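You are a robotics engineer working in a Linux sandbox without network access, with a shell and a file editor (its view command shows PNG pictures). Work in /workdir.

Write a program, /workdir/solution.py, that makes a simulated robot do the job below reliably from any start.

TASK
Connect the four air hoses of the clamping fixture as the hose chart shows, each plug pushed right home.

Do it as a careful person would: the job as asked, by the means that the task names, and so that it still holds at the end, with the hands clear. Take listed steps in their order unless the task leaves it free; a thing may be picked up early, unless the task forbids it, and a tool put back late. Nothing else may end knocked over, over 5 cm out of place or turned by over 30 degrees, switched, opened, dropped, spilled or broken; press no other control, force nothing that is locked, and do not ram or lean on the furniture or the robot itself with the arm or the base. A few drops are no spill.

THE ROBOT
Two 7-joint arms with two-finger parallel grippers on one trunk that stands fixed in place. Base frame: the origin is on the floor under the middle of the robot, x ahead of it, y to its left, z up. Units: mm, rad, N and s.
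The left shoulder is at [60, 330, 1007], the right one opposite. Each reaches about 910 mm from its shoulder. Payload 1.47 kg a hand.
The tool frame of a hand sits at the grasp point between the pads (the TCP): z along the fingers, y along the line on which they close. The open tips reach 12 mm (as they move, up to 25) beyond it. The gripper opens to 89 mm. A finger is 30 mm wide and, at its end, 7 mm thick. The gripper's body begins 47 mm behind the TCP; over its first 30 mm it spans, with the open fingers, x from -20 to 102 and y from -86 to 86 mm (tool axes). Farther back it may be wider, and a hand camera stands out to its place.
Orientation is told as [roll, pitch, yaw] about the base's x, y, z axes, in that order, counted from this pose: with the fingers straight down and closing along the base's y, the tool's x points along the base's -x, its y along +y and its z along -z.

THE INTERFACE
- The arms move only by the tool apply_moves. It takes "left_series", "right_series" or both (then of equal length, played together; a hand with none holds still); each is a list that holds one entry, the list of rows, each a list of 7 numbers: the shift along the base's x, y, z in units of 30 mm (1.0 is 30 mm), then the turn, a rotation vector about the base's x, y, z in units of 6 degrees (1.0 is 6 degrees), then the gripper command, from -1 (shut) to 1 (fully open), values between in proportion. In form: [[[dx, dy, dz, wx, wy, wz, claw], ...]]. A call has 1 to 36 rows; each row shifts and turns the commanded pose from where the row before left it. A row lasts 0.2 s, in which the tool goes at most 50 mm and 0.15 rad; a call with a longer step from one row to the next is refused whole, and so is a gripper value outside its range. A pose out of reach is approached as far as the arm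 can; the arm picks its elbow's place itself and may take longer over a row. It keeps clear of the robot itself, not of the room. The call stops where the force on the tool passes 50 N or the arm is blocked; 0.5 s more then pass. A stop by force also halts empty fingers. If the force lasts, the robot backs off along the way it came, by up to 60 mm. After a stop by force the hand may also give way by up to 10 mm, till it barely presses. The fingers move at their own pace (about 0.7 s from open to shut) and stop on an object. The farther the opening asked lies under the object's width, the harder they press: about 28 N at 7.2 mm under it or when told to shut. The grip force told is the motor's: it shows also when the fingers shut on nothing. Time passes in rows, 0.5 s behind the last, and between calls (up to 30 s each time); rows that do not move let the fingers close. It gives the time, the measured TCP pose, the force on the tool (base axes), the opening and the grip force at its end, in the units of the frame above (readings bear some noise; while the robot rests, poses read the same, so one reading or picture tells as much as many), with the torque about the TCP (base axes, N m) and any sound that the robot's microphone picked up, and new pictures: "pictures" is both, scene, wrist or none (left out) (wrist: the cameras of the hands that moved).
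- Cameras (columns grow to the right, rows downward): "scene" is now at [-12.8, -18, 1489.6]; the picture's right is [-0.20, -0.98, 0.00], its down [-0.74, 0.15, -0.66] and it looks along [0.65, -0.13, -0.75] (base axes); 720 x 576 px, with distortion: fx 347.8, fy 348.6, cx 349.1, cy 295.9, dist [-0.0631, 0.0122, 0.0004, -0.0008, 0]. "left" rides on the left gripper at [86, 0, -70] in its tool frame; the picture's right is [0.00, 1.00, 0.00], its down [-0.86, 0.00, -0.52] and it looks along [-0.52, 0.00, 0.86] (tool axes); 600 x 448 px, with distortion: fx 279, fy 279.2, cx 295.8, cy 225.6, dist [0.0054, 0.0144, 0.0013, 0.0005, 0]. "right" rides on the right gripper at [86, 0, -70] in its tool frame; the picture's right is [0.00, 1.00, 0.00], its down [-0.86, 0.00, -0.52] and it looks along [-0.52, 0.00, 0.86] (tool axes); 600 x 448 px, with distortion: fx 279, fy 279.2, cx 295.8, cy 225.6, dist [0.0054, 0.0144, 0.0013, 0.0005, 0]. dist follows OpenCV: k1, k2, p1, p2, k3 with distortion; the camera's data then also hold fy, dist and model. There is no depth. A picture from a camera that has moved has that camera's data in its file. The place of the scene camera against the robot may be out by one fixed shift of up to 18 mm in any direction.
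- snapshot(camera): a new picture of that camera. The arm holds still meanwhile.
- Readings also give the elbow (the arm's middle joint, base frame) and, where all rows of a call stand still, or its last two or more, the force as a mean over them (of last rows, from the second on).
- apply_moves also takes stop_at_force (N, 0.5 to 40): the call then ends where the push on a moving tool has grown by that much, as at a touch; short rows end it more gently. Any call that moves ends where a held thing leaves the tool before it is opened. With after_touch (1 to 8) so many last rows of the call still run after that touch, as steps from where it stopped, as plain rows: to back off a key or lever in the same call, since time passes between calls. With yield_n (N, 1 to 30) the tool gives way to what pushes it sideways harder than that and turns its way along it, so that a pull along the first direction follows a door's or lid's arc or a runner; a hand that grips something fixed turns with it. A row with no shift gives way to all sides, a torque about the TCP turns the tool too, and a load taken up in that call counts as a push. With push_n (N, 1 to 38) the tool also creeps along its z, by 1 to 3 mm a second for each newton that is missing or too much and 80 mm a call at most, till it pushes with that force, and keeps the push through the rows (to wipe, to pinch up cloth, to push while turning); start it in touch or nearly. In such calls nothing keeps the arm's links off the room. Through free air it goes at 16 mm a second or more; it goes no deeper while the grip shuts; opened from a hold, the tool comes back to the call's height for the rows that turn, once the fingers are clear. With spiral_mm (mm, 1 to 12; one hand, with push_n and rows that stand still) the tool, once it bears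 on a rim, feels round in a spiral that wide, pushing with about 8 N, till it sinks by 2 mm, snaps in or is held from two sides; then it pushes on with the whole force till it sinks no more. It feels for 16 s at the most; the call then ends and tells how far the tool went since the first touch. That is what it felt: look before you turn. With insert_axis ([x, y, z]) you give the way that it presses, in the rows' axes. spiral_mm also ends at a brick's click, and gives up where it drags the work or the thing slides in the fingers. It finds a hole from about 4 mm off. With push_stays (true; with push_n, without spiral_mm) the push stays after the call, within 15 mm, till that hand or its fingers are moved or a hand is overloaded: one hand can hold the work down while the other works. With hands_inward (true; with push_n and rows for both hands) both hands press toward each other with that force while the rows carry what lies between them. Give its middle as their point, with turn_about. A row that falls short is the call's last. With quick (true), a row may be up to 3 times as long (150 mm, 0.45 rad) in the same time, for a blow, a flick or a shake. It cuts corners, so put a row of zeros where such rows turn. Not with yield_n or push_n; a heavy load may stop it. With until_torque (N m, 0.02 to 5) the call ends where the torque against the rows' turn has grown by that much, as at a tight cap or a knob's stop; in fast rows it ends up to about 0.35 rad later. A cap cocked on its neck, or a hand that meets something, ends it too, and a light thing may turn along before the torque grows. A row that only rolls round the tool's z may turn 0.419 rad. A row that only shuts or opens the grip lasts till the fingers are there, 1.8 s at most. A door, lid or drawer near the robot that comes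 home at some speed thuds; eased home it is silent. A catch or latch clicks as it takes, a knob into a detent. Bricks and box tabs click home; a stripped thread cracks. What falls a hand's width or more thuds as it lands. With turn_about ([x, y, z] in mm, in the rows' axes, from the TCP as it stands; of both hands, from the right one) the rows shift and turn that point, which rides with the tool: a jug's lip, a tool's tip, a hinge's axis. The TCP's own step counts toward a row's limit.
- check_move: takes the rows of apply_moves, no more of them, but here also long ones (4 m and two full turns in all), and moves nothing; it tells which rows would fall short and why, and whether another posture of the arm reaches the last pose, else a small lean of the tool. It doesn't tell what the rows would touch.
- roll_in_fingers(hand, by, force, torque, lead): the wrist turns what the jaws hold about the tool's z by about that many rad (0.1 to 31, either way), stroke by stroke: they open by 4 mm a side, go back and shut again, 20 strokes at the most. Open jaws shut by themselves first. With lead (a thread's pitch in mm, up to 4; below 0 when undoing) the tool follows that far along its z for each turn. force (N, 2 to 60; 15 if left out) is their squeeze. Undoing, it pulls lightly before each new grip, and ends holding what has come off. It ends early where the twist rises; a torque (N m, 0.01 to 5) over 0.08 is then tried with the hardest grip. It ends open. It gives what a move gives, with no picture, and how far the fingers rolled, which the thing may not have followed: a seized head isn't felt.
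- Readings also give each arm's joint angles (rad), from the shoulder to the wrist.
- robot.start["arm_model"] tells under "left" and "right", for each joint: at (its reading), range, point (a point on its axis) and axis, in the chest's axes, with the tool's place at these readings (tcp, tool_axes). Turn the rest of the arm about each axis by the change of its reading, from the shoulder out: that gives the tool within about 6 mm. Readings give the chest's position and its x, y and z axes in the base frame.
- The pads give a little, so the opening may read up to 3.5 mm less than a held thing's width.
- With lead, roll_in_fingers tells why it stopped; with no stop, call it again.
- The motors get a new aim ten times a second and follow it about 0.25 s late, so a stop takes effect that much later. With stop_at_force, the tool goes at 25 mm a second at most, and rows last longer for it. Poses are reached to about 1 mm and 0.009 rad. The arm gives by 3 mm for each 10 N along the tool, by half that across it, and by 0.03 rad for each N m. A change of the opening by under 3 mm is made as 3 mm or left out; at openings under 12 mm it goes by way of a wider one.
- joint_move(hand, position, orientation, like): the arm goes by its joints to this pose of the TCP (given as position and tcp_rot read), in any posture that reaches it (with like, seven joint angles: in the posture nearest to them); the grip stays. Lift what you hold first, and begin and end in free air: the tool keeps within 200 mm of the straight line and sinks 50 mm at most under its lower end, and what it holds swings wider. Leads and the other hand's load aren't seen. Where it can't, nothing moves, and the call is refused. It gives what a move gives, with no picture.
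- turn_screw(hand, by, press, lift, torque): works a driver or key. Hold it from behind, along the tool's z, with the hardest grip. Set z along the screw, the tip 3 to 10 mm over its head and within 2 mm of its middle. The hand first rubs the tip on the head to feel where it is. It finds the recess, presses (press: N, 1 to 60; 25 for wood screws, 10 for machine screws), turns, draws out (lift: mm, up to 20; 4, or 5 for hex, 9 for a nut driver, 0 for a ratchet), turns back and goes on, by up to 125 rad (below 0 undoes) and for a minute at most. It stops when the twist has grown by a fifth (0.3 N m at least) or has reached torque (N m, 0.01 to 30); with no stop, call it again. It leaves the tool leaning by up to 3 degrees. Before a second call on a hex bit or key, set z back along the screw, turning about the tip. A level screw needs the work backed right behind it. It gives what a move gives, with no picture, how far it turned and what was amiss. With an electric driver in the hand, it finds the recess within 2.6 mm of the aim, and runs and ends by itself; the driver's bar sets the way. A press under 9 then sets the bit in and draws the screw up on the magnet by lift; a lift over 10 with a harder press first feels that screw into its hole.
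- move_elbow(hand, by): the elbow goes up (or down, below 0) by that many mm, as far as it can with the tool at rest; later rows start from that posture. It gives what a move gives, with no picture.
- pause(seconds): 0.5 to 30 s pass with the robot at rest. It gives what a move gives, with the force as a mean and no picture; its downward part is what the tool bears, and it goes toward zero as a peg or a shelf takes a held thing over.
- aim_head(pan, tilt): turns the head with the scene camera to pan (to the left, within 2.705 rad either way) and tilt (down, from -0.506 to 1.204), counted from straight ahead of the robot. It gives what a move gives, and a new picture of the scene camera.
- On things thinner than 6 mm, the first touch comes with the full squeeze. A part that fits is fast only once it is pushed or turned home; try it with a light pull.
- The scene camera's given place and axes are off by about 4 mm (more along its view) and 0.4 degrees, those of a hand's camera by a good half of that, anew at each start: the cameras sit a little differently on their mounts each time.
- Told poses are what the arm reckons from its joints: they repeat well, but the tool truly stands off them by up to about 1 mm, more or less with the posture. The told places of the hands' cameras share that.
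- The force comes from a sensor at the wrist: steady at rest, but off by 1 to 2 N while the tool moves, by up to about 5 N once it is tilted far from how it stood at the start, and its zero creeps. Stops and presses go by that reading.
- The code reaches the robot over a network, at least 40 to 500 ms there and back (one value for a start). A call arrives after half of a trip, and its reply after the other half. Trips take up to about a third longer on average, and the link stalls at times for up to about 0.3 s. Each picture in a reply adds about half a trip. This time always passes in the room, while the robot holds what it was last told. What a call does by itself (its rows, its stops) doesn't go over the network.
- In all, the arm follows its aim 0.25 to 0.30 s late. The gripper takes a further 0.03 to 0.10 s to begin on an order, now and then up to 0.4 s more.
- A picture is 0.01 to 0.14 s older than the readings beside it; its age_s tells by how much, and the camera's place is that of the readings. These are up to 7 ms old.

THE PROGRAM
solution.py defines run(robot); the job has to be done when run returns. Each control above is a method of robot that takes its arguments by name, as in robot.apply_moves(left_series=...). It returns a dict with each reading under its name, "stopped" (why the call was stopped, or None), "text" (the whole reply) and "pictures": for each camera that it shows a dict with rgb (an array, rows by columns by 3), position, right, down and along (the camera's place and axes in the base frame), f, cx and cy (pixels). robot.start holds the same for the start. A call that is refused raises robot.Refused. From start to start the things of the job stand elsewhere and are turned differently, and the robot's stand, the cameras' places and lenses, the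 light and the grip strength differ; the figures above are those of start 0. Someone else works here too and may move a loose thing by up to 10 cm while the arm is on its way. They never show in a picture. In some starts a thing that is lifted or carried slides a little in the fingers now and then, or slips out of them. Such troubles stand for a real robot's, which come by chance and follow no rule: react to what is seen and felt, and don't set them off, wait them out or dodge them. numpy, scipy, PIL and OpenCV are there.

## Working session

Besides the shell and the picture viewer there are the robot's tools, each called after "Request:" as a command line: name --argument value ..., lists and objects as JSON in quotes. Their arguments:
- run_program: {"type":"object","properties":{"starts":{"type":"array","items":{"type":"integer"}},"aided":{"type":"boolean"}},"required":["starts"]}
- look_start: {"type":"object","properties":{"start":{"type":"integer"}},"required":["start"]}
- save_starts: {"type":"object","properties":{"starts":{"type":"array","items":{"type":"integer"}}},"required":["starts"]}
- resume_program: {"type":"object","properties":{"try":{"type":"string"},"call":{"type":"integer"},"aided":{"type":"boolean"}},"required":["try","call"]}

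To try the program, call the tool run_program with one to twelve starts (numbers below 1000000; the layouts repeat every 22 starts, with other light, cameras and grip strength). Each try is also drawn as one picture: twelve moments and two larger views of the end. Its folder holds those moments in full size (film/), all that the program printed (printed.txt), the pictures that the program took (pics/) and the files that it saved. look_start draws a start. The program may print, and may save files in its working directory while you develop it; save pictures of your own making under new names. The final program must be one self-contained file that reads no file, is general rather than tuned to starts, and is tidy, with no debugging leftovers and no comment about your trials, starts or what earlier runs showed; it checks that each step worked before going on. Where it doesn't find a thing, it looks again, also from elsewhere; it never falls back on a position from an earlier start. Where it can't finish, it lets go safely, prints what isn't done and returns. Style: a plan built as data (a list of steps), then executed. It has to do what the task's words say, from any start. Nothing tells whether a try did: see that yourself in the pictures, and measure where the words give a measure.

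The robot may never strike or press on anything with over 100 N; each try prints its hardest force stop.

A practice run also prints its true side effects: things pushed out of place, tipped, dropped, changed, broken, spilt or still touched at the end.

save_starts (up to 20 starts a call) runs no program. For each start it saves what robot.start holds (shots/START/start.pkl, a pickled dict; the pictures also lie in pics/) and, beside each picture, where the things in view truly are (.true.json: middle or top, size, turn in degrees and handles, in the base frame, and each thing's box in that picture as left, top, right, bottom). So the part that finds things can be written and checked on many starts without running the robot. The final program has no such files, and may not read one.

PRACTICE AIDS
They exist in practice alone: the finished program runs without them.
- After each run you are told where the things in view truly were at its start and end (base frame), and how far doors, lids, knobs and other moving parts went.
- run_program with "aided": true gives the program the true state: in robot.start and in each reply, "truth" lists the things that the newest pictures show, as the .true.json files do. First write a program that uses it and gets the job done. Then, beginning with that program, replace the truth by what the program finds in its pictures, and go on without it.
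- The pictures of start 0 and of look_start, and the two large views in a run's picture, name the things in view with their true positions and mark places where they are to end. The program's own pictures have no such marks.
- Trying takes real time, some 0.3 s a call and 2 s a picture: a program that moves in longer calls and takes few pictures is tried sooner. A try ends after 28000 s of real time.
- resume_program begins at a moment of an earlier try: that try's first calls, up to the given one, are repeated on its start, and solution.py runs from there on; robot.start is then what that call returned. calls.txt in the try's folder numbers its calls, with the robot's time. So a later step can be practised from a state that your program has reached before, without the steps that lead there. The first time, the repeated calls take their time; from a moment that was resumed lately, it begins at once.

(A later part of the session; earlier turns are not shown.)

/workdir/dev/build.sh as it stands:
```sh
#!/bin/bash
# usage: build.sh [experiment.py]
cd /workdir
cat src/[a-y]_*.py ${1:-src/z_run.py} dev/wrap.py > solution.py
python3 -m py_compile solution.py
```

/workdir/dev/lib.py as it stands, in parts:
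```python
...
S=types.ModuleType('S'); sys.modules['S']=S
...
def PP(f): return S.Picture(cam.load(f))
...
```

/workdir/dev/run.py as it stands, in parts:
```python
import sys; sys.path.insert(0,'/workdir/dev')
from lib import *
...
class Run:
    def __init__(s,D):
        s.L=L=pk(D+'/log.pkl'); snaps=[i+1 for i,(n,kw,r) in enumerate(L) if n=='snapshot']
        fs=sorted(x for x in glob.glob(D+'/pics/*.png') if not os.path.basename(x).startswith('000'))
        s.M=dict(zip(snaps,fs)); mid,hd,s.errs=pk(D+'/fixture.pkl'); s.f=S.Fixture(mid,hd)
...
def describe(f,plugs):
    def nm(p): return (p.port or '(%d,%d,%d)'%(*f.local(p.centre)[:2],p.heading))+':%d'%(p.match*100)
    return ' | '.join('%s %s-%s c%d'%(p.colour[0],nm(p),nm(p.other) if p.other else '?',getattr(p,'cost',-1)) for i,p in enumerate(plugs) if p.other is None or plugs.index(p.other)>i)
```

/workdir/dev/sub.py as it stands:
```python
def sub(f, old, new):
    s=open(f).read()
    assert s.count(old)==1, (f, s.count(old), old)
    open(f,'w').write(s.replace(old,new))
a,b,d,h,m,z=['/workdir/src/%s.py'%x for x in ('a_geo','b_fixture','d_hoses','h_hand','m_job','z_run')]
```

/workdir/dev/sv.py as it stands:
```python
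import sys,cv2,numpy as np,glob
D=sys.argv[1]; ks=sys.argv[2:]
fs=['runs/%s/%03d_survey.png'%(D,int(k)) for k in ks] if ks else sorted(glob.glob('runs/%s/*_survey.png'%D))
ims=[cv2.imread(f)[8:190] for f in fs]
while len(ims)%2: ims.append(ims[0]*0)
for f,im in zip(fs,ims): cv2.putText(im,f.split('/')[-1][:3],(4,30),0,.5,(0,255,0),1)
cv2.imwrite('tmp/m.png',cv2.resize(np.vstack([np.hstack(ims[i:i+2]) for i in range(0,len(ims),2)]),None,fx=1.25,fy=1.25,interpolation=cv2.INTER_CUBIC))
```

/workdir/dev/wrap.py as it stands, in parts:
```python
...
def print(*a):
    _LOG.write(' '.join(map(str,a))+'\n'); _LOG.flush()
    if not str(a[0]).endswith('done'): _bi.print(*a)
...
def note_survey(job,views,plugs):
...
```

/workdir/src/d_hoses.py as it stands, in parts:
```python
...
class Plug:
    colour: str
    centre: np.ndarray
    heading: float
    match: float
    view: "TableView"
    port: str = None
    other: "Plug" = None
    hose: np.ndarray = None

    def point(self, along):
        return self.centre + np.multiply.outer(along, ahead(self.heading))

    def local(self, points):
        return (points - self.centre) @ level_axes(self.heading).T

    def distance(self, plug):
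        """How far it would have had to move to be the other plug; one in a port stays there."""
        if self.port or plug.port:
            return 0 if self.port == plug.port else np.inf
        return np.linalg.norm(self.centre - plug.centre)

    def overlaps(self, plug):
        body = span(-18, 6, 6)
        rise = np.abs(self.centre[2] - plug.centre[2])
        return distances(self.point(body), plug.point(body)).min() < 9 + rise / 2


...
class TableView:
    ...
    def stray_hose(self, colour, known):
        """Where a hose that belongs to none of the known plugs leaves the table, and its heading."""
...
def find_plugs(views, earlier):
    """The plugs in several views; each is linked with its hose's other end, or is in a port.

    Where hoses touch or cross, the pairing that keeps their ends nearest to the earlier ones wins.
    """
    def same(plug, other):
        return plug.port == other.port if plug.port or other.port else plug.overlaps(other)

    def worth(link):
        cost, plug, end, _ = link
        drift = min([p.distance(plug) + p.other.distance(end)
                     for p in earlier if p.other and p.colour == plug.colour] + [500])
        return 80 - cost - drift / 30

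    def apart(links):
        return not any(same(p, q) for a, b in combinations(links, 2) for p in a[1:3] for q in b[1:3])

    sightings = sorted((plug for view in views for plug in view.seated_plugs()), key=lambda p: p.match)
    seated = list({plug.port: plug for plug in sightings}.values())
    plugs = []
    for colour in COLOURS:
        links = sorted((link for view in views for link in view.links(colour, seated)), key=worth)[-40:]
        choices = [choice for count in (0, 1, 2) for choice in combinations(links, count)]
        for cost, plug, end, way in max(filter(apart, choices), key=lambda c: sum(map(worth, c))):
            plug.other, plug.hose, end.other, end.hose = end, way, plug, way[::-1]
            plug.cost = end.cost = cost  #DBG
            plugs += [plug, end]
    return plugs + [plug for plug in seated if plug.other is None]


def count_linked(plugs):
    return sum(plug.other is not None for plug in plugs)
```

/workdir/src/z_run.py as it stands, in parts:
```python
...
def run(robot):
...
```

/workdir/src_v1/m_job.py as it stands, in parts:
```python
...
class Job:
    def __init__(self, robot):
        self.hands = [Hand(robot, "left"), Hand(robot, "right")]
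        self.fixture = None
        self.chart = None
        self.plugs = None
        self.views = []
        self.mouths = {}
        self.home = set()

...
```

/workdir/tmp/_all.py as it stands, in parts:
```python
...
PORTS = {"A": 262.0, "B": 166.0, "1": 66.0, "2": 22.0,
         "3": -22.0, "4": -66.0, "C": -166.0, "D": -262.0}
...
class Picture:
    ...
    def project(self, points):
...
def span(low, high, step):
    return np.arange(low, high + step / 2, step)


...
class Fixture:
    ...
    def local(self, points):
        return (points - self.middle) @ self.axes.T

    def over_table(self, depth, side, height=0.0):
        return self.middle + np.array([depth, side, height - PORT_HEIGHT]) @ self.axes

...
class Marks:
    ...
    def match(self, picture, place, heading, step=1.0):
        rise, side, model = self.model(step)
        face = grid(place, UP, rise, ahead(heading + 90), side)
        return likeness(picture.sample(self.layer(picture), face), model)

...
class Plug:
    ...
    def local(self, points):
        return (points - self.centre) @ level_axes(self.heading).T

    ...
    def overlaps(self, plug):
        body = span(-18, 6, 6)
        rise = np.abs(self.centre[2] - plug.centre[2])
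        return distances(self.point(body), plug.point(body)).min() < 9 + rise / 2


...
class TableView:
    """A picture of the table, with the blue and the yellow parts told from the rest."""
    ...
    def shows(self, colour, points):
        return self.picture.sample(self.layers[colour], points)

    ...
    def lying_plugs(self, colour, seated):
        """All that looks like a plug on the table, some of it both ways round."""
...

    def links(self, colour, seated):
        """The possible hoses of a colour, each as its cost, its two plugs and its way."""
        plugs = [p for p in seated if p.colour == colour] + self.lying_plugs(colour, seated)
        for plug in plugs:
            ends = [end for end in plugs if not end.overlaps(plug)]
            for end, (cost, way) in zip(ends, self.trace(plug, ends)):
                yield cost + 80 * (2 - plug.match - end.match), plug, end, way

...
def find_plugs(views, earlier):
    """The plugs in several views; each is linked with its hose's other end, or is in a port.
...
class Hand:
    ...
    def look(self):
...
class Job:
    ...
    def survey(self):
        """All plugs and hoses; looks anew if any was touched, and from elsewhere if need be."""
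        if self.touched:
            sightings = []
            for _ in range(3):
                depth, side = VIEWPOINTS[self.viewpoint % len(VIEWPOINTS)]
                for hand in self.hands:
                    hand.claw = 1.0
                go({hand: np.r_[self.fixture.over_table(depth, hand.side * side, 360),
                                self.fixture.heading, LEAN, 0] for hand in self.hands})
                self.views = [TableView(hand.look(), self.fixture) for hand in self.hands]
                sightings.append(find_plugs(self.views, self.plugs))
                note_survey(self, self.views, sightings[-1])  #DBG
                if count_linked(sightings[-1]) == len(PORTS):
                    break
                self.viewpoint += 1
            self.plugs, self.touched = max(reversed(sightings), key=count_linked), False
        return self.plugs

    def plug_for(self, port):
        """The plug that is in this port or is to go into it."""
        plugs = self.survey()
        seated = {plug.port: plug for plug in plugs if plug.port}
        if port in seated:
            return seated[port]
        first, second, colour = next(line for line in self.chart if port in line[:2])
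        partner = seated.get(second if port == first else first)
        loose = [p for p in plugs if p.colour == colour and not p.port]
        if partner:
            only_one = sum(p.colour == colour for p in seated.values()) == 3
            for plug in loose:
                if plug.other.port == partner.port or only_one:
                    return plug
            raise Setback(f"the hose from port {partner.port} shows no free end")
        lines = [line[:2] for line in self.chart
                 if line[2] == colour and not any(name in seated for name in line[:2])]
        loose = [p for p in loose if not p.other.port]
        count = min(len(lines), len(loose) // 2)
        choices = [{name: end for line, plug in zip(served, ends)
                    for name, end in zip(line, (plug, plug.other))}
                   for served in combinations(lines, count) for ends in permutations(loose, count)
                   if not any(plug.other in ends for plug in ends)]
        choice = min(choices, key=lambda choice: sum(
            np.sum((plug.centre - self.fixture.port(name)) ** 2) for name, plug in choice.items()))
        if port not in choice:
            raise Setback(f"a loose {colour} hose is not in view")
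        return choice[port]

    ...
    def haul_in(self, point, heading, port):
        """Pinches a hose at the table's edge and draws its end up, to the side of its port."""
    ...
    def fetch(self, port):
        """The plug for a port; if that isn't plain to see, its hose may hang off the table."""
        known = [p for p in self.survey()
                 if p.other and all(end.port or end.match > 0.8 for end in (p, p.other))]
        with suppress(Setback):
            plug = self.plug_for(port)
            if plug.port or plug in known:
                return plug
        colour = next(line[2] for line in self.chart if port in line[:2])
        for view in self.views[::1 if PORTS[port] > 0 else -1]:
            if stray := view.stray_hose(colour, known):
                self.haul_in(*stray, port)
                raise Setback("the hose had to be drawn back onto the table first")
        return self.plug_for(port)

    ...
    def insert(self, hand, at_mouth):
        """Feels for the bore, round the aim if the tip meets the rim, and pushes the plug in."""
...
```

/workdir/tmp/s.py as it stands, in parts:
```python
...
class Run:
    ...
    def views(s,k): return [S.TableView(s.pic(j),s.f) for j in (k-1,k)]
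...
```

View /workdir/tmp/m.png

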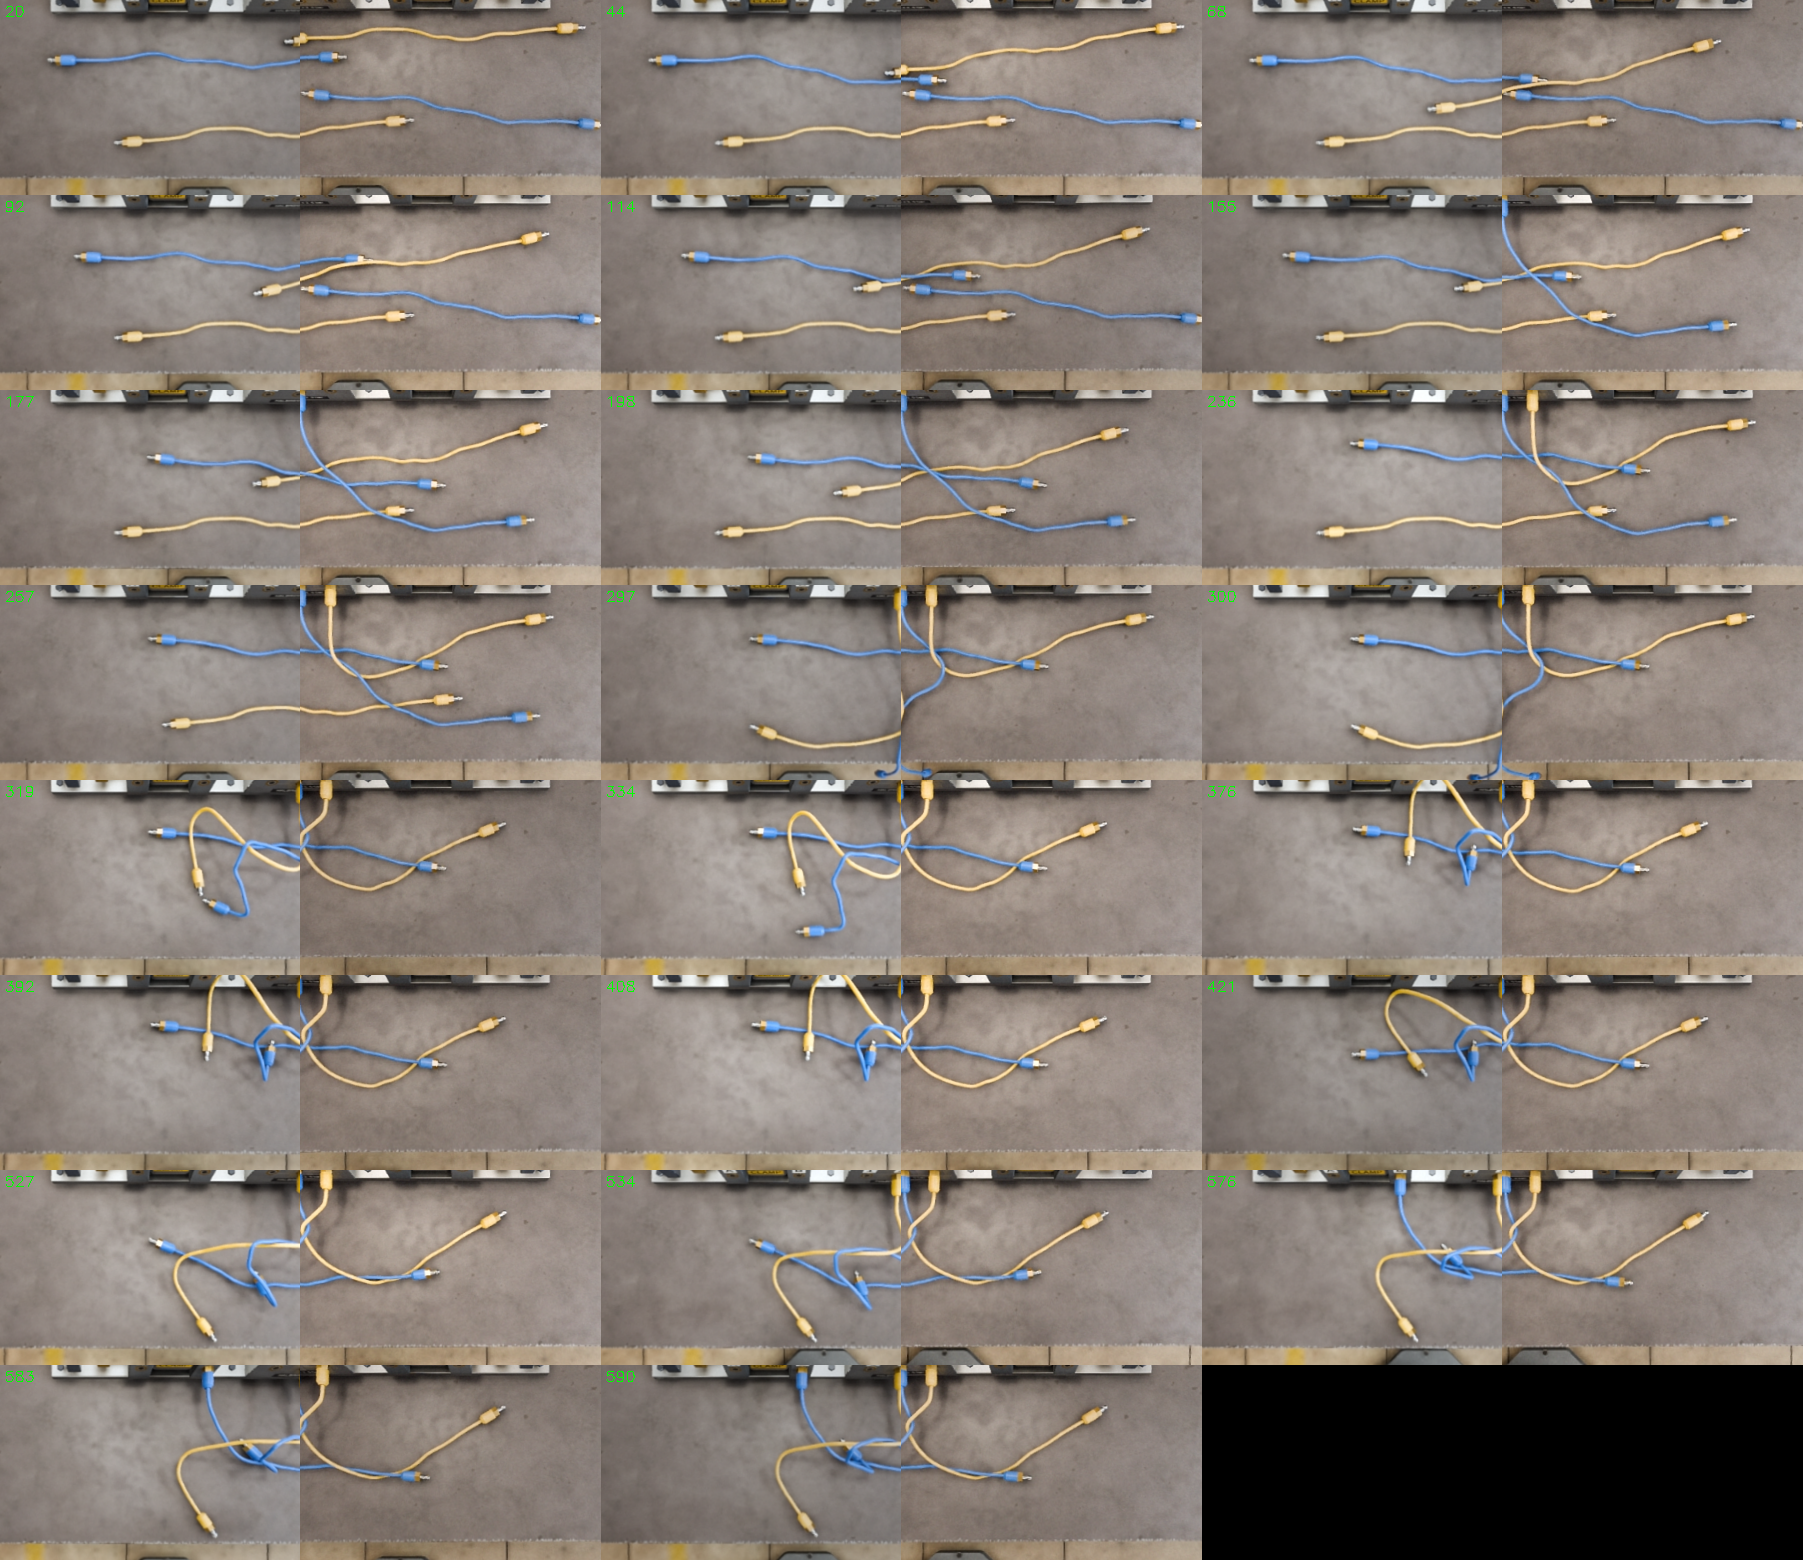

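```bash
cd /workdir; cat > tmp/t127.py <<'EOF'
import sys; sys.path.insert(0,'/workdir/dev')
from run import *
D='runs/037_start127'; f=S.Fixture(np.array([683,-70,787.]),0.)
fs=sorted(glob.glob(D+'/pics/*.png'),key=lambda x:int(os.path.basename(x).split('_')[0]))[3:]
snaps=[int(l.split()[0]) for l in open(D+'/calls.txt') if 'snapshot' in l]
num=[int(os.path.basename(x).split('_')[0]) for x in fs]
plugs=[]
for k in (257,297,300,319,334,376):
    i=num.index(k); views=[S.TableView(PP(x),f) for x in fs[i:i+2]]
    if k==297: min((p for p in plugs if p.colour=='yellow' and not p.port),key=lambda p:np.linalg.norm(f.local(p.centre)[:2]-[-180,-230])).port='2'
    plugs=S.find_plugs(views,plugs)
    print(k,'call',snaps[i],describe(f,plugs))
EOF
python3 tmp/t127.py
```

```text
257 call 219 b 3:95-(-189,-357,-85):97 c10 | b (-111,-214,-94):96-(-66,220,85):97 c7 | y (-34,-379,-82):92-4:90 c20 | y (-161,-234,-84):96-(-198,205,94):85 c18
297 call 256 b (-112,-214,-95):96-(-67,220,85):97 c8 | y 2:87-(-211,221,68):95 c19 | y (-34,-379,-80):93-4:91 c19 | b 3:95-? c-1
300 call 259 b (-46,-38,42):64-(-67,221,86):97 c57 | b (-108,-212,-96):95-3:92 c23 | y (-33,-379,-80):94-4:84 c23 | y (-211,221,68):95-2:84 c22
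319 call 277 b (-64,221,86):96-(-179,138,67):95 c43 | b (-119,-211,-97):95-3:92 c23 | y (-142,164,-169):91-2:84 c27 | y 4:86-(-57,-306,-68):95 c21
334 call 291 b (-64,221,87):95-(-220,148,93):95 c40 | b (-119,-211,-97):95-3:92 c23 | y (-142,163,-165):89-2:83 c29 | y 4:85-(-57,-306,-68):95 c22
376 call 331 b (-61,217,83):96-(-67,-46,172):68 c58 | b (-122,-212,-96):95-3:92 c24 | y (-94,151,175):87-2:84 c35 | y 4:86-(-56,-306,-68):95 c21
```

```bash
cd /workdir; cat tmp/t2.py; python3 - <<'EOF'
exec(open('/workdir/dev/sub.py').read())
sub(d,'''    hose: np.ndarray = None

    def point''','''    hose: np.ndarray = None

    @property
    def plain(self):
        """Whether both ends of its hose are seen beyond doubt."""
        return self.other is not None and all(p.port or p.match > 0.8 for p in (self, self.other))

    def point''')
sub(d,'''        return 80 - cost - drift / 30
''','''        return 85 - cost - np.sqrt(drift)
''')
sub(d,'''        links = sorted((link for view in views for link in view.links(colour, seated)), key=worth)[-40:]
        choices = [choice for count in (0, 1, 2) for choice in combinations(links, count)]
        for cost, plug, end, way in max(filter(apart, choices), key=lambda c: sum(map(worth, c))):
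''','''        links = [(worth(link), *link[1:]) for view in views for link in view.links(colour, seated)]
        links = [link for link in links if link[0] > 0]
        choices = [choice for count in (0, 1, 2) for choice in combinations(links, count)]
        choices.sort(key=lambda choice: -sum(link[0] for link in choice))
        for cost, plug, end, way in next(filter(apart, choices)):  #DBG
            plug.cost = end.cost = cost  #DBG
        for _, plug, end, way in next(filter(apart, choices)):
''')
sub(d,'''            plug.cost = end.cost = cost  #DBG
            plugs += [plug, end]
''','''            plugs += [plug, end]
''')
sub(d,'''

def count_linked(plugs):
    return sum(plug.other is not None for plug in plugs)
''','')
sub(m,'''            sightings = []
            for _ in range(3):
''','''            self.views = []
            for _ in range(3):
''')
sub(m,'''                self.views = [TableView(hand.look(), self.fixture) for hand in self.hands]
                sightings.append(find_plugs(self.views, self.plugs))
                note_survey(self, self.views, sightings[-1])  #DBG
                if count_linked(sightings[-1]) == len(PORTS):
                    break
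                self.viewpoint += 1
            self.plugs, self.touched = max(reversed(sightings), key=count_linked), False
        return self.plugs
''','''                self.views += [TableView(hand.look(), self.fixture) for hand in self.hands]
                plugs = find_plugs(self.views, self.plugs)
                note_survey(self, self.views[-2:], plugs)  #DBG
                if sum(plug.plain for plug in plugs) == len(PORTS):
                    break
                self.viewpoint += 1
            self.plugs, self.touched = plugs, False
        return self.plugs

    def charted(self, port):
        """The port that the chart joins to this one, and the colour of their hose."""
        first, second, colour = next(line for line in self.chart if port in line[:2])
        return second if port == first else first, colour
''')
sub(m,'''        first, second, colour = next(line for line in self.chart if port in line[:2])
        partner = seated.get(second if port == first else first)
''','''        far_port, colour = self.charted(port)
        partner = seated.get(far_port)
''')
sub(m,'''        known = [p for p in self.survey()
                 if p.other and all(end.port or end.match > 0.8 for end in (p, p.other))]
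''','''        known = [p for p in self.survey() if p.plain]
''')
sub(m,'''        colour = next(line[2] for line in self.chart if port in line[:2])
        for view in self.views[::1 if PORTS[port] > 0 else -1]:
            if stray := view.stray_hose(colour, known):
                self.haul_in(*stray, port)
''','''        colour = self.charted(port)[1]
        lost = [self.charted(p.port)[0] for p in self.plugs if p.port and p.colour == colour and not p.plain]
        goal = lost[0] if lost and port not in lost else port
        for view in self.views[::1 if PORTS[goal] > 0 else -1]:
            if stray := view.stray_hose(colour, known):
                self.haul_in(*stray, goal)
''')
EOF
grep -n "count_linked" src/*.py dev/*.py; tail -30 src/d_hoses.py
```

```text
exec(open('/workdir/dev/run.py').read())
import sys
from multiprocessing import Pool
def one(D):
    R=Run(D); out=[]; earlier=[]
    ks=sorted(int(os.path.basename(f)[:3]) for f in glob.glob(D+'/*_survey.png'))
    for k in ks:
        t0=time.process_time()
        V=R.views(k); P=S.find_plugs(V,earlier); dt=time.process_time()-t0
        T=[t for t in R.truth(k)]+[t for t in R.truth(k-1)]
        lying=[p for p in P if not p.port]
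        real=[p.match for p in lying if any(t['name'][0]==p.colour[0] and np.linalg.norm(np.array(t['centre'])-p.centre)<14 for t in T)]
        fake=[p.match for p in lying if not any(t['name'][0]==p.colour[0] and np.linalg.norm(np.array(t['centre'])-p.centre)<14 for t in T)]
        out.append((D,k,dt,real,fake,describe(R.f,P),S.count_linked(P)))
        earlier=P
    return out
with Pool(4) as p: res=p.map(one,sys.argv[1:])
allr=[]
for o in res:
    for D,k,dt,real,fake,txt,n in o:
        allr+=real
        if fake or n<8 or (real and min(real)<0.8) or ('029_start25' in D and k in(97,191,269,414)): print(D[5:],k,'%.1fs'%dt,'fake',np.round(fake,2),txt)
print(np.percentile(allr,[0,1,2,5,10,50]),len(allr))
    """The plugs in several views; each is linked with its hose's other end, or is in a port.

    Where hoses touch or cross, the pairing that keeps their ends nearest to the earlier ones wins.
    """
    def same(plug, other):
        return plug.port == other.port if plug.port or other.port else plug.overlaps(other)

    def worth(link):
        cost, plug, end, _ = link
        drift = min([p.distance(plug) + p.other.distance(end)
                     for p in earlier if p.other and p.colour == plug.colour] + [500])
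        return 85 - cost - np.sqrt(drift)

    def apart(links):
        return not any(same(p, q) for a, b in combinations(links, 2) for p in a[1:3] for q in b[1:3])

    sightings = sorted((plug for view in views for plug in view.seated_plugs()), key=lambda p: p.match)
    seated = list({plug.port: plug for plug in sightings}.values())
    plugs = []
    for colour in COLOURS:
        links = [(worth(link), *link[1:]) for view in views for link in view.links(colour, seated)]
        links = [link for link in links if link[0] > 0]
        choices = [choice for count in (0, 1, 2) for choice in combinations(links, count)]
        choices.sort(key=lambda choice: -sum(link[0] for link in choice))
        for cost, plug, end, way in next(filter(apart, choices)):  #DBG
            plug.cost = end.cost = cost  #DBG
        for _, plug, end, way in next(filter(apart, choices)):
            plug.other, plug.hose, end.other, end.hose = end, way, plug, way[::-1]
            plugs += [plug, end]
    return plugs + [plug for plug in seated if plug.other is None]
```

```bash
cd /workdir; nproc; cat > tmp/t3.py <<'EOF'
exec(open('/workdir/dev/run.py').read())
import sys,re
from multiprocessing import Pool
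def ends(txt):
    out=[]
    for part in txt.split(' | '):
        e=re.findall(r'\((-?\d+),(-?\d+),-?\d+\):\d+|(\w):\d+',part)
        out.append((part[0],[x[2] or np.array([float(x[0]),float(x[1])]) for x in e]))
    return out
def eq(a,b): return a==b if isinstance(a,str) and isinstance(b,str) else not isinstance(a,str) and not isinstance(b,str) and np.linalg.norm(a-b)<16
def agree(A,B):
    A,B=ends(A),ends(B)
    return len(A)==len(B) and all(any(c==d and len(e)==len(g) and (all(map(eq,e,g)) or all(map(eq,e,g[::-1]))) for d,g in B) for c,e in A)
def one(D):
    R=Run(D); out=[]; earlier=[]; groups=[]; home=set(); hover=None; done=[]
    for l in open(D+'/dbg.txt'):
        if m:=re.match(r'  \[(\d+)\] survey (.*)',l):
            k=int(m[1])
            if groups and k-groups[-1][0][-1][0]==3 and len(groups[-1][0])<3 and not done: groups[-1][0].append((k,m[2]))
            else: groups.append(([(k,m[2])],done,set(home))); done=[]
        if m:=re.search(r'hover \[ *(\S+) +(\S+) *\]',l): hover=np.array([float(m[1]),float(m[2])])
        if (m:=re.match(r'(\w+) plug into port (\w): done',l)) and m[2] not in home: home.add(m[2]); done.append((m[1],m[2],hover))
    n=0;extra=0
    for looks,done,home in groups[:26]:
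        for c,port,at in done:
            cand=[p for p in earlier if p.colour==c and not p.port]
            if cand: min(cand,key=lambda p:np.linalg.norm(R.f.local(p.centre)[:2]-at)).port=port
        V=[]
        for k,txt in looks:
            V+=R.views(k); P=S.find_plugs(V,earlier)
            if sum(p.plain for p in P)==8: break
        n+=1; extra+=sum(p.plain for p in P)<8
        new=describe(R.f,P); ports={p.port for p in P if p.port}
        if ports!=home or not any(agree(new,t) for _,t in looks[-1:]): out.append('%s %d %s\n   new %s\n   old %s'%(D[5:],k,'PORTS %s'%(ports^home) if ports!=home else '',new,looks[-1][1]))
        earlier=P
    return out,n,extra
with Pool(int(os.environ.get('N',4))) as p: res=p.map(one,sys.argv[1:],1)
for o,_,_ in res:
    for l in o: print(l)
print(sum(r[1] for r in res),'surveys, not plain',sum(r[2] for r in res))
EOF
python3 tmp/t127.py; (time OMP_NUM_THREADS=1 python3 tmp/t3.py runs/036_* runs/033_start{69,70,74,75,77,80,82,83,84,85,87} runs/030_start{44,46,48,49,51,56,57,58,59,64,65}) > tmp/t3.out 2>&1; cat tmp/t3.out | cut -c1-200
```

```text
2
257 call 219 b (-111,-214,-94):96-(-66,220,85):97 c55 | b 3:95-(-189,-357,-85):97 c51 | y (-161,-234,-84):96-(-198,205,94):85 c43 | y (-34,-379,-82):92-4:90 c41
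297 call 256 b (-112,-214,-95):96-(-67,220,85):97 c75 | y 2:87-(-211,221,68):95 c61 | y (-34,-379,-80):93-4:91 c64 | b 3:95-? c-1
300 call 259 b (-46,-38,42):64-(-67,221,86):97 c13 | b (-108,-212,-96):95-3:92 c39 | y (-211,221,68):95-2:84 c61 | y (-33,-379,-80):94-4:84 c60
319 call 277 b (-64,221,86):96-(-179,138,67):95 c26 | b (-119,-211,-97):95-3:92 c58 | y (-142,164,-169):91-2:84 c48 | y 4:86-(-57,-306,-68):95 c54
334 call 291 b (-64,221,87):95-(-220,148,93):95 c37 | b (-119,-211,-97):95-3:92 c61 | y (-142,163,-165):89-2:83 c54 | y 4:85-(-57,-306,-68):95 c61
376 call 331 b (-61,217,83):96-(-67,-46,172):68 c10 | b (-122,-212,-96):95-3:92 c58 | y (-94,151,175):87-2:84 c42 | y 4:86-(-56,-306,-68):95 c62
Still running in the background as job /tmp/bash_jobs.1000/f21020dfcb39 (pid 9802).
```

```bash
cd /workdir; python3 - <<'EOF'
s=open('tmp/t127.py').read()
s=s.replace("(257,297,300,319,334,376)","(257,297,319,334)").replace("fs[i:i+2]","fs[i:i+(4 if k==297 else 2)]")
open('tmp/t127.py','w').write(s)
EOF
python3 tmp/t127.py
```

```text
257 call 219 b (-111,-214,-94):96-(-66,220,85):97 c55 | b 3:95-(-189,-357,-85):97 c51 | y (-161,-234,-84):96-(-198,205,94):85 c43 | y (-34,-379,-82):92-4:90 c41
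297 call 256 b (-112,-214,-95):96-(-67,220,85):97 c75 | b 3:95-(-83,-58,10):74 c9 | y 2:87-(-211,221,68):95 c61 | y 4:91-(-33,-379,-80):94 c66
319 call 277 b (-64,221,86):96-(-179,138,67):95 c22 | b (-119,-211,-97):95-3:92 c48 | y (-142,164,-169):91-2:84 c48 | y 4:86-(-57,-306,-68):95 c54
334 call 291 b (-64,221,87):95-(-220,148,93):95 c37 | b (-119,-211,-97):95-3:92 c61 | y (-142,163,-165):89-2:83 c54 | y 4:85-(-57,-306,-68):95 c61
```

```bash
cd /workdir; kill -- -$(cat /tmp/bash_jobs.1000/f21020dfcb39/pid); python3 - <<'EOF'
exec(open('/workdir/dev/run.py').read())
f=S.Fixture(np.array([683,-70,787.]),0.)
for n in ('319_left','320_right','297_left','298_right'):
    p=PP('runs/037_start127/pics/%s.png'%n); print(n,f.local(p.position),p.project(np.array([f.over_table(-64,221+22,8),f.over_table(-119,-211-22,8)]))[:,0])
EOF
python3 - <<'EOF'
exec(open('/workdir/dev/sub.py').read())
sub(d,'''    def links(self, colour, seated):
        """The possible hoses of a colour, each as its cost, its two plugs and its way."""
        plugs = [p for p in seated if p.colour == colour] + self.lying_plugs(colour, seated)
        for plug in plugs:
            ends = [end for end in plugs if not end.overlaps(plug)]
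''','''    def links(self, candidates):
        """The possible hoses between like plugs, each as its cost, its two plugs and its way."""
        plugs = [p for p in candidates if p.port or p.view is self]
        beyond = [p for p in candidates if p not in plugs
                  and np.isnan(self.shows(p.colour, p.point(span(-40, 40, 40))[None])).any()]
        for plug in plugs:
            ends = [end for end in plugs + beyond if not end.overlaps(plug)]
''')
sub(d,'''        links = [(worth(link), *link[1:]) for view in views for link in view.links(colour, seated)]
''','''        candidates = [plug for plug in seated if plug.colour == colour]
        candidates += [plug for view in views for plug in view.lying_plugs(colour, seated)]
        links = [(worth(link), *link[1:]) for view in views for link in view.links(candidates)]
''')
EOF
python3 tmp/t127.py
```

```text
319_left [-194.9  262.5  406.5] [308.46 634.59]
320_right [-193.7 -257.7  405.7] [-61.56 279.59]
297_left [-162.8  200.8  406.2] [268.79 587.44]
298_right [-164.5 -198.2  405.9] [ -3.92 320.45]
257 call 219 b (-111,-214,-94):96-(-66,220,85):97 c55 | b 3:95-(-189,-357,-85):97 c51 | y (-199,197,94):94-(-161,-234,-84):96 c50 | y (-34,-379,-82):92-4:90 c41
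297 call 256 b (-112,-214,-95):96-(-67,220,85):97 c75 | b 3:95-(-83,-58,10):74 c9 | y 4:91-(-33,-379,-80):94 c66 | y 2:87-(-211,221,68):95 c61
319 call 277 b (-64,221,86):96-(-119,-211,-97):95 c67 | b (-179,138,67):95-3:92 c50 | y (-142,164,-169):91-2:84 c48 | y 4:86-(-57,-306,-68):95 c54
334 call 291 b (-220,148,93):95-3:92 c61 | b (-64,221,87):95-(-119,-211,-97):95 c67 | y (-142,163,-165):89-2:83 c54 | y 4:85-(-57,-306,-68):95 c61
```

```bash
cd /workdir; dev/build.sh; (N=1 OMP_NUM_THREADS=1 nohup python3 tmp/t3.py runs/036_start{100,95,98,93,91,101} runs/033_start{70,74,80,84} runs/030_start{57,48} > tmp/t3.out 2>&1 &) ; sed -n 214,220p runs/037_start127/calls.txt
```

```text
214 426.1 s apply_moves
215 426.9 s apply_moves
216 428.2 s apply_moves
217 429.9 s apply_moves
218 433.9 s apply_moves
219 433.9 s snapshot
220 434.1 s snapshot
```

Request:
resume_program --try "runs/037_start127" --call 218

```text
start 127: the program ran to its end; ended at 1061 s after 311 calls; force stops 0; side effects: none; picture: runs/038_start127/film.png
truly, at the start (base frame, mm): blue air hose middle [609.0, 93.0, 743.0]; blue hose plug middle [609.0, 313.0, 748.0], turned -180.0 degrees; blue hose plug middle [610.0, -127.0, 748.0], turned 0.0 degrees; yellow air hose middle [494.0, -12.0, 743.0]; yellow hose plug middle [478.0, 207.0, 748.0], turned 4.0 degrees; yellow hose plug middle [509.0, -232.0, 748.0], turned -175.0 degrees; blue air hose middle [526.0, -318.0, 743.0]; blue hose plug middle [551.0, -99.0, 748.0], turned 174.0 degrees; blue hose plug middle [502.0, -537.0, 748.0], turned -6.0 degrees; yellow air hose middle [647.0, -283.0, 743.0]; yellow hose plug middle [639.0, -63.0, 748.0], turned 2.0 degrees; yellow hose plug middle [655.0, -503.0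, 748.0], turned -177.0 degrees
truly, at the end (base frame, mm): blue air hose middle [587.0, 2.0, 768.0]; blue hose plug middle [675.0, 95.0, 787.0], turned -90.0 degrees; blue hose plug middle [675.0, -4.0, 787.0], turned -89.0 degrees; yellow air hose middle [589.0, 41.0, 777.0]; yellow hose plug middle [675.0, 192.0, 787.0], turned -90.0 degrees; yellow hose plug middle [675.0, -48.0, 787.0], turned -88.0 degrees; blue air hose middle [571.0, -135.0, 773.0]; blue hose plug middle [675.0, -92.0, 787.0], turned -79.0 degrees; blue hose plug middle [675.0, -235.0, 787.0], turned -92.0 degrees; yellow air hose middle [601.0, -182.0, 773.0]; yellow hose plug middle [675.0, -136.0, 787.0], turned -89.0 degrees; yellow hose plug middle [675.0, -332.0, 787.0], turned -91.0 degrees
blue plug into port 1: the plug had to be laid free first
blue plug into port 1: the plug had to be laid free first
make room for plug B: the plug had to be drawn from the fixture first
```

Request:
resume_program --try "runs/037_start127" --call 255

```text
start 127: the program ran to its end; ended at 1480 s after 400 calls; force stops 0; side effects: none; picture: runs/039_start127/film.png
truly, at the start (base frame, mm): blue air hose middle [609.0, 93.0, 743.0]; blue hose plug middle [609.0, 313.0, 748.0], turned -180.0 degrees; blue hose plug middle [610.0, -127.0, 748.0], turned 0.0 degrees; yellow air hose middle [494.0, -12.0, 743.0]; yellow hose plug middle [478.0, 207.0, 748.0], turned 4.0 degrees; yellow hose plug middle [509.0, -232.0, 748.0], turned -175.0 degrees; blue air hose middle [526.0, -318.0, 743.0]; blue hose plug middle [551.0, -99.0, 748.0], turned 174.0 degrees; blue hose plug middle [502.0, -537.0, 748.0], turned -6.0 degrees; yellow air hose middle [647.0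, -283.0, 743.0]; yellow hose plug middle [639.0, -63.0, 748.0], turned 2.0 degrees; yellow hose plug middle [655.0, -503.0, 748.0], turned -177.0 degrees
truly, at the end (base frame, mm): blue air hose middle [614.0, -11.0, 774.0]; blue hose plug middle [675.0, 95.0, 787.0], turned -90.0 degrees; blue hose plug middle [675.0, -4.0, 787.0], turned 95.0 degrees; yellow air hose middle [604.0, 31.0, 778.0]; yellow hose plug middle [675.0, 192.0, 787.0], turned -90.0 degrees; yellow hose plug middle [675.0, -48.0, 787.0], turned -92.0 degrees; blue air hose middle [564.0, -154.0, 769.0]; blue hose plug middle [675.0, -92.0, 787.0], turned -72.0 degrees; blue hose plug middle [675.0, -235.0, 787.0], turned -91.0 degrees; yellow air hose middle [593.0, -196.0, 767.0]; yellow hose plug middle [675.0, -136.0, 787.0], turned -89.0 degrees; yellow hose plug middle [675.0, -332.0, 787.0], turned -90.0 degrees
blue plug into port 1: the plug had to be laid free first
blue plug into port 1: the plug had to be laid free first
make room for plug B: the plug had to be drawn from the fixture first
make room for plug C: the fingers came down on something
make room for plug C: the hose had to be drawn back onto the table first
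blue plug into port C: the plug had to be laid free first
```

```bash
cd /workdir; cat tmp/t3.out | cut -c1-190; python3 dev/sv.py 039_start127; grep -v "press\|cam \|touch\|mouth\|enter" runs/039_start127/dbg.txt | cut -c1-170 | head -70
```

```text
033_start70 367 
   new b B:94-1:97 c73 | b 3:94-C:98 c72 | y A:75-2:87 c28 | y D:86-4:84 c36
   old b 3:94-C:98 c13 | b B:94-1:96 c12 | y 4:83-A:76 c41 | y 2:88-D:86 c29
030_start57 250 
   new b 3:94-(-159,87,138):70 c20 | b (-24,325,45):97-1:96 c70 | y (-163,176,97):94-(-107,-260,-86):96 c64 | y (-103,309,83):93-2:88 c57
   old b (-269,74,-155):64-3:94 c43 | b (-24,325,45):97-1:96 c7 | y (-103,309,83):93-2:88 c22 | y (-163,176,97):94-(-107,-253,-87):96 c16
030_start57 269 
   new b (-27,324,44):97-1:96 c75 | b 3:95-(-153,76,154):74 c37 | y (-191,180,108):94-(-106,-248,-86):93 c62 | y (-100,318,79):94-2:88 c59
   old b (-269,74,-154):65-3:95 c42 | b (-27,324,44):97-1:96 c7 | y (-100,318,79):94-2:88 c22 | y (-191,177,108):87-(-106,-248,-86):93 c18
030_start57 305 
   new b 1:95-(-91,267,59):97 c67 | b (-44,57,52):63-3:95 c16 | y (-120,271,70):95-2:88 c49 | y (-96,-265,-69):95-4:91 c66
   old b 3:95-(-263,28,140):62 c49 | b 1:95-(-91,267,59):97 c8 | y (-120,271,70):95-2:88 c28 | y (-96,-265,-69):95-4:91 c14
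030_start57 324 
   new b 3:94-(-43,58,52):64 c22 | b (-146,335,90):97-1:95 c66 | y 2:88-(-121,287,66):94 c59 | y 4:91-(-109,-244,-72):96 c65
   old b (-272,4,-170):68-3:94 c44 | b (-146,335,90):97-1:95 c8 | y 2:88-(-121,287,66):94 c21 | y 4:91-(-109,-244,-72):96 c14
030_start57 359 
   new b B:97-1:95 c75 | b (-42,59,53):65-3:95 c26 | y 2:88-(-121,287,65):95 c61 | y 4:91-(-108,-244,-72):96 c69
   old b 3:95-(-271,0,-166):66 c46 | b B:97-1:95 c9 | y 2:88-(-121,287,65):95 c22 | y 4:91-(-108,-244,-72):96 c15
030_start57 368 
   new b 1:95-B:97 c75 | b 3:95-(-166,127,87):66 c26 | y 2:88-(-121,287,64):94 c61 | y 4:91-(-108,-244,-71):96 c70
   old b 3:95-(-271,-1,-166):66 c46 | b 1:95-B:97 c9 | y 2:88-(-121,287,64):94 c23 | y 4:91-(-108,-244,-71):96 c14
030_start57 377 
   new b 1:95-B:97 c76 | b 3:95-(-156,139,-158):62 c27 | y 2:88-(-121,287,64):94 c61 | y 4:91-(-109,-243,-71):96 c68
   old b (-270,0,-167):64-3:95 c48 | b 1:95-B:97 c8 | y 2:88-(-121,287,64):94 c22 | y 4:91-(-109,-243,-71):96 c15
030_start57 386 
   new b 1:95-B:97 c75 | b (-167,127,88):65-3:95 c34 | y (-121,287,64):94-2:87 c60 | y 4:91-(-109,-244,-71):95 c69
   old b 3:95-(-271,0,-166):64 c48 | b 1:95-B:97 c9 | y (-121,287,64):94-2:87 c24 | y 4:91-(-109,-244,-71):95 c15
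030_start57 419 
   new b 1:94-B:97 c75 | b (-43,55,62):65-3:95 c13 | y (-132,265,76):95-2:88 c55 | y D:90-4:91 c64
   old b (-271,1,179):68-3:95 c47 | b 1:94-B:97 c9 | y (-132,265,76):95-2:88 c24 | y D:90-4:91 c20
030_start57 449 
   new b B:98-1:95 c75 | b (-70,179,-5):62-3:95 c26 | y A:86-2:87 c57 | y 4:91-D:90 c64
   old b (-266,20,142):66-3:95 c46 | b B:98-1:95 c9 | y A:86-2:87 c27 | y 4:91-D:90 c20
030_start57 456 
   new b B:97-1:95 c75 | b 3:95-(-18,75,-156):76 c25 | y A:86-2:88 c57 | y 4:91-D:89 c64
   old b (-264,18,144):63-3:95 c49 | b B:97-1:95 c9 | y A:86-2:88 c27 | y 4:91-D:89 c20
030_start57 463 
   new b 1:95-B:97 c75 | b 3:95-(-18,75,-155):76 c36 | y A:87-2:88 c59 | y 4:91-D:89 c63
   old b (-265,19,143):64-3:95 c49 | b 1:95-B:97 c9 | y A:87-2:88 c25 | y 4:91-D:89 c21
030_start57 470 
   new b 1:95-B:97 c74 | b (-44,56,68):66-3:95 c19 | y A:86-2:87 c56 | y D:90-4:90 c63
   old b (-265,19,142):64-3:95 c48 | b 1:95-B:97 c10 | y A:86-2:87 c28 | y D:90-4:90 c21
030_start57 477 
   new b 1:95-B:97 c75 | b (-45,56,69):66-3:95 c23 | y A:87-2:87 c58 | y 4:90-D:90 c63
   old b (-272,0,-170):65-3:95 c47 | b 1:95-B:97 c9 | y A:87-2:87 c26 | y 4:90-D:90 c21
030_start57 491 
   new b 3:95-(-18,75,-156):76 c30 | b B:97-1:95 c75 | y A:87-2:88 c58 | y 4:91-D:90 c64
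   old b (-264,18,143):65-3:95 c48 | b 1:95-B:97 c9 | y A:86-2:87 c28 | y D:90-4:91 c20
030_start57 499 
   new b B:97-1:95 c75 | b 3:95-(-18,75,-155):76 c36 | y A:86-2:88 c57 | y D:89-4:91 c63
   old b 3:95-(-274,-2,-167):63 c48 | b B:97-1:95 c9 | y A:86-2:88 c27 | y D:89-4:91 c21
208 surveys, not plain 35
  [3] chart (np.float64(947.401512739703), np.float64(50.0), np.float64(906.4387699218335), np.float64(13.0)) [(array([953.1,  50.7, 906.1,  11. ]), np.int64(8), np.float
  [3] Fixture(middle=array([683.4, -68.3, 784.4]), heading=np.float64(0.06882671191666714)) [('1', 'B', 'blue'), ('2', 'A', 'yellow'), ('3', 'C', 'blue'), ('4', 'D', 'yel
find the fixture and read the chart: done
  [12] table 738.09
feel the table: done
  [16] survey b (-67,221,85):97-(-112,-217,-94):96 c53 | y 2:86-(-212,221,68):95 c41 | y 4:87-(-37,-380,-80):92 c39 | b 3:95-? c-1
  [19] survey b (-67,221,85):97-(-112,-217,-94):96 c53 | b 3:95-(-86,-60,10):75 c5 | y 4:87-(-37,-380,-80):93 c40 | y 2:86-(-212,221,68):95 c41
  [22] survey b 3:96-(-86,-60,10):75 c6 | b (-112,-217,-95):96-(-66,220,85):98 c54 | y 4:91-(-37,-380,-80):93 c44 | y 2:88-(-211,221,68):95 c43
make room for plug 4: done
make room for plug 2: done
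make room for plug 3: done
make room for plug 1: done
  [27] short -0.09 0.14 0.84 
yellow plug into port 4: done
  [30] survey b (-111,-213,-96):95-(-66,220,86):97 c58 | b (-173,-10,131):66-3:87 c20 | y 2:81-(-212,220,67):93 c57 | y 4:71-(-37,-380,-80):94 c49
  [33] survey b (-173,-10,131):66-3:95 c26 | b (-112,-218,-94):96-(-66,220,85):97 c74 | y (-37,-380,-80):94-4:87 c61 | y (-212,221,68):94-2:85 c61
  [36] survey b (-112,-218,-94):96-(-66,220,85):97 c74 | b 3:95-(-86,-59,11):75 c27 | y (-37,-380,-80):94-4:87 c61 | y (-212,221,68):94-2:85 c61
  [41] short 0.09 -0.07 0.97 
blue plug into port 3: done
  [44] survey b 3:96-(-92,-65,-153):74 c11 | b (-112,-217,-95):96-(-66,220,85):98 c76 | y (-212,221,68):94-2:88 c64 | y (-37,-380,-80):91-4:92 c63
  [47] survey b (-112,-217,-95):96-(-66,220,85):98 c76 | b 3:96-(-86,-57,12):74 c26 | y (-212,221,68):94-2:88 c64 | y (-37,-381,-80):95-4:92 c66
  [50] survey b (-112,-217,-95):96-(-66,220,85):98 c76 | b 3:96-(-86,-57,12):74 c26 | y (-37,-381,-80):95-4:92 c66 | y 2:88-(-212,221,68):95 c64
  [55] short -0.08 -0.10 0.79 
yellow plug into port 2: done
  [58] survey b (-66,220,86):97-(-111,-213,-96):95 c70 | b 3:92-(-85,-60,10):74 c22 | y 2:83-(-212,220,67):93 c59 | y (-37,-380,-80):93-4:79 c57
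  [61] survey b 3:96-(-85,-60,10):74 c26 | b (-112,-217,-95):96-(-66,220,86):98 c76 | y (-37,-380,-80):93-4:92 c67 | y (-211,221,68):95-2:87 c64
  [64] survey b (-112,-217,-95):96-(-66,220,86):98 c76 | b 3:96-(-85,-56,12):74 c27 | y (-37,-380,-80):93-4:92 c67 | y (-211,221,68):95-2:87 c64
  [64] place [-140.6 -227.9] -95.36 30.00 21.49
  [66] relay right [-7, 180] True
  [68] hover [-111.5 -215.9] -96.23 m 0.96 vs survey [-1.9  0.7  0. ] room 10.83
  [74] pinch 15.60
blue plug into port 1: the plug had to be laid free first
  [89] survey b 3:95-(-108,-93,-22):66 c16 | b (-65,208,80):97-(-141,-226,-94):97 c73 | y 2:86-(-212,220,68):95 c62 | y 4:88-(-40,-371,-61):89 c54
  [92] survey b (-65,208,80):97-(-141,-226,-94):97 c73 | b (-173,-12,131):66-3:95 c25 | y 2:86-(-212,220,68):95 c62 | y 4:88-(-39,-371,-60):91 c56
  [95] survey b (-173,-12,131):66-3:96 c27 | b (-65,207,80):98-(-141,-226,-94):97 c73 | y 2:87-(-212,220,68):95 c63 | y (-39,-371,-60):91-4:92 c59
  [95] place [-169.5 -216.5] -94.52 30.00 21.92
  [97] relay right [-7, 180] True
  [99] hover [-141.9 -229. ] -94.81 m 0.98 vs survey [ 2.2 -0.5  0. ] room 9.03
  [105] pinch 15.60
blue plug into port 1: the plug had to be laid free first
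  [114] survey b (-65,205,81):96-(-171,-215,-105):97 c65 | b (-173,-10,131):67-3:88 c28 | y 2:81-(-212,220,68):94 c57 | y 4:76-(-41,-369,-59):94 c51
  [117] survey b (-173,-10,131):67-3:95 c34 | b (-171,-215,-105):98-(-65,205,81):97 c75 | y 4:88-(-41,-369,-59):94 c59 | y 2:86-(-212,220,68):95 c63
  [120] survey b (-173,-10,131):67-3:95 c34 | b (-171,-215,-105):98-(-65,205,81):97 c75 | y 4:88-(-41,-369,-59):94 c59 | y 2:86-(-212,220,68):95 c64
  [124] hover [-171.6 -217.7] -105.24 m 0.99 vs survey [2.3 0.  0. ] room 27.24
  [130] grip 15.60
  [130] height 65
  [133] held right slide 1.22 side 0.27 m 0.95 gap 15.60
  [156] short -0.47 0.00 0.96 
blue plug into port 1: done
  [159] survey b 1:97-(-60,214,104):97 c59 | b 3:96-(-60,55,179):76 c25 | y 2:88-(-213,222,65):95 c64 | y 4:89-(-100,-287,-64):92 c54
  [162] survey b 3:96-(-60,55,179):76 c25 | b 1:97-(-60,213,104):96 c60 | y 2:88-(-213,222,65):95 c64 | y 4:89-(-100,-287,-64):94 c55
  [165] survey b 3:96-(-60,55,179):76 c25 | b 1:97-(-60,213,104):96 c60 | y 4:89-(-100,-287,-64):94 c55 | y 2:88-(-213,221,65):96 c64
make room for plug D: done
  [167] rake left 9 -45.09 167.11 40 47.58
make room for plug B: the plug had to be drawn from the fixture first
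  [178] survey b (-106,212,113):97-1:94 c55 | b (-53,57,78):69-3:92 c29 | y 4:79-(-100,-287,-63):94 c56 | y 2:81-(-213,221,65):94 c59
  [181] survey b 1:97-(-106,212,113):97 c58 | b 3:96-(-57,65,88):71 c35 | y 2:88-(-213,222,65):95 c64 | y 4:91-(-100,-287,-64):93 c66
  [184] survey b 1:97-(-106,212,113):97 c58 | b (-52,53,76):72-3:96 c36 | y 2:88-(-213,222,65):95 c64 | y 4:91-(-100,-287,-64):93 c66
make room for plug C: the fingers came down on something
  [202] survey b 1:96-(-106,212,114):97 c63 | b (-56,60,88):70-3:95 c33 | y (-217,220,68):96-2:87 c62 | y 4:89-(-100,-287,-63):94 c64
  [205] survey b (-56,60,88):70-3:95 c33 | b 1:96-(-106,212,114):97 c63 | y 4:89-(-100,-287,-63):95 c64 | y 2:87-(-217,220,68):96 c63
  [208] survey b 1:97-(-106,212,114):97 c63 | b 3:96-(-57,64,87):72 c36 | y 4:91-(-100,-287,-63):95 c66 | y 2:88-(-217,220,68):96 c64
  [216] haul right [-244.9   15.7  -44.2] -1.49 4.00
  [218] hauled [-110.9 -200.1   21.1] None 4.00 [-0.9  0.2 -0.5]
make room for plug C: the hose had to be drawn back onto the table first
  [226] survey b 1:91-(-96,182,84):96 c46 | b (-207,-177,178):95-3:88 c48 | y 4:69-(-139,-279,-71):95 c41 | y 2:81-(-234,121,87):95 c50
make room for plug B: done
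make room for plug A: done
make room for plug C: done
  [230] hover [-94.5 185.1] 84.76 m 0.99 vs survey [ 2.9 -1.3  0. ] room 99.00
```

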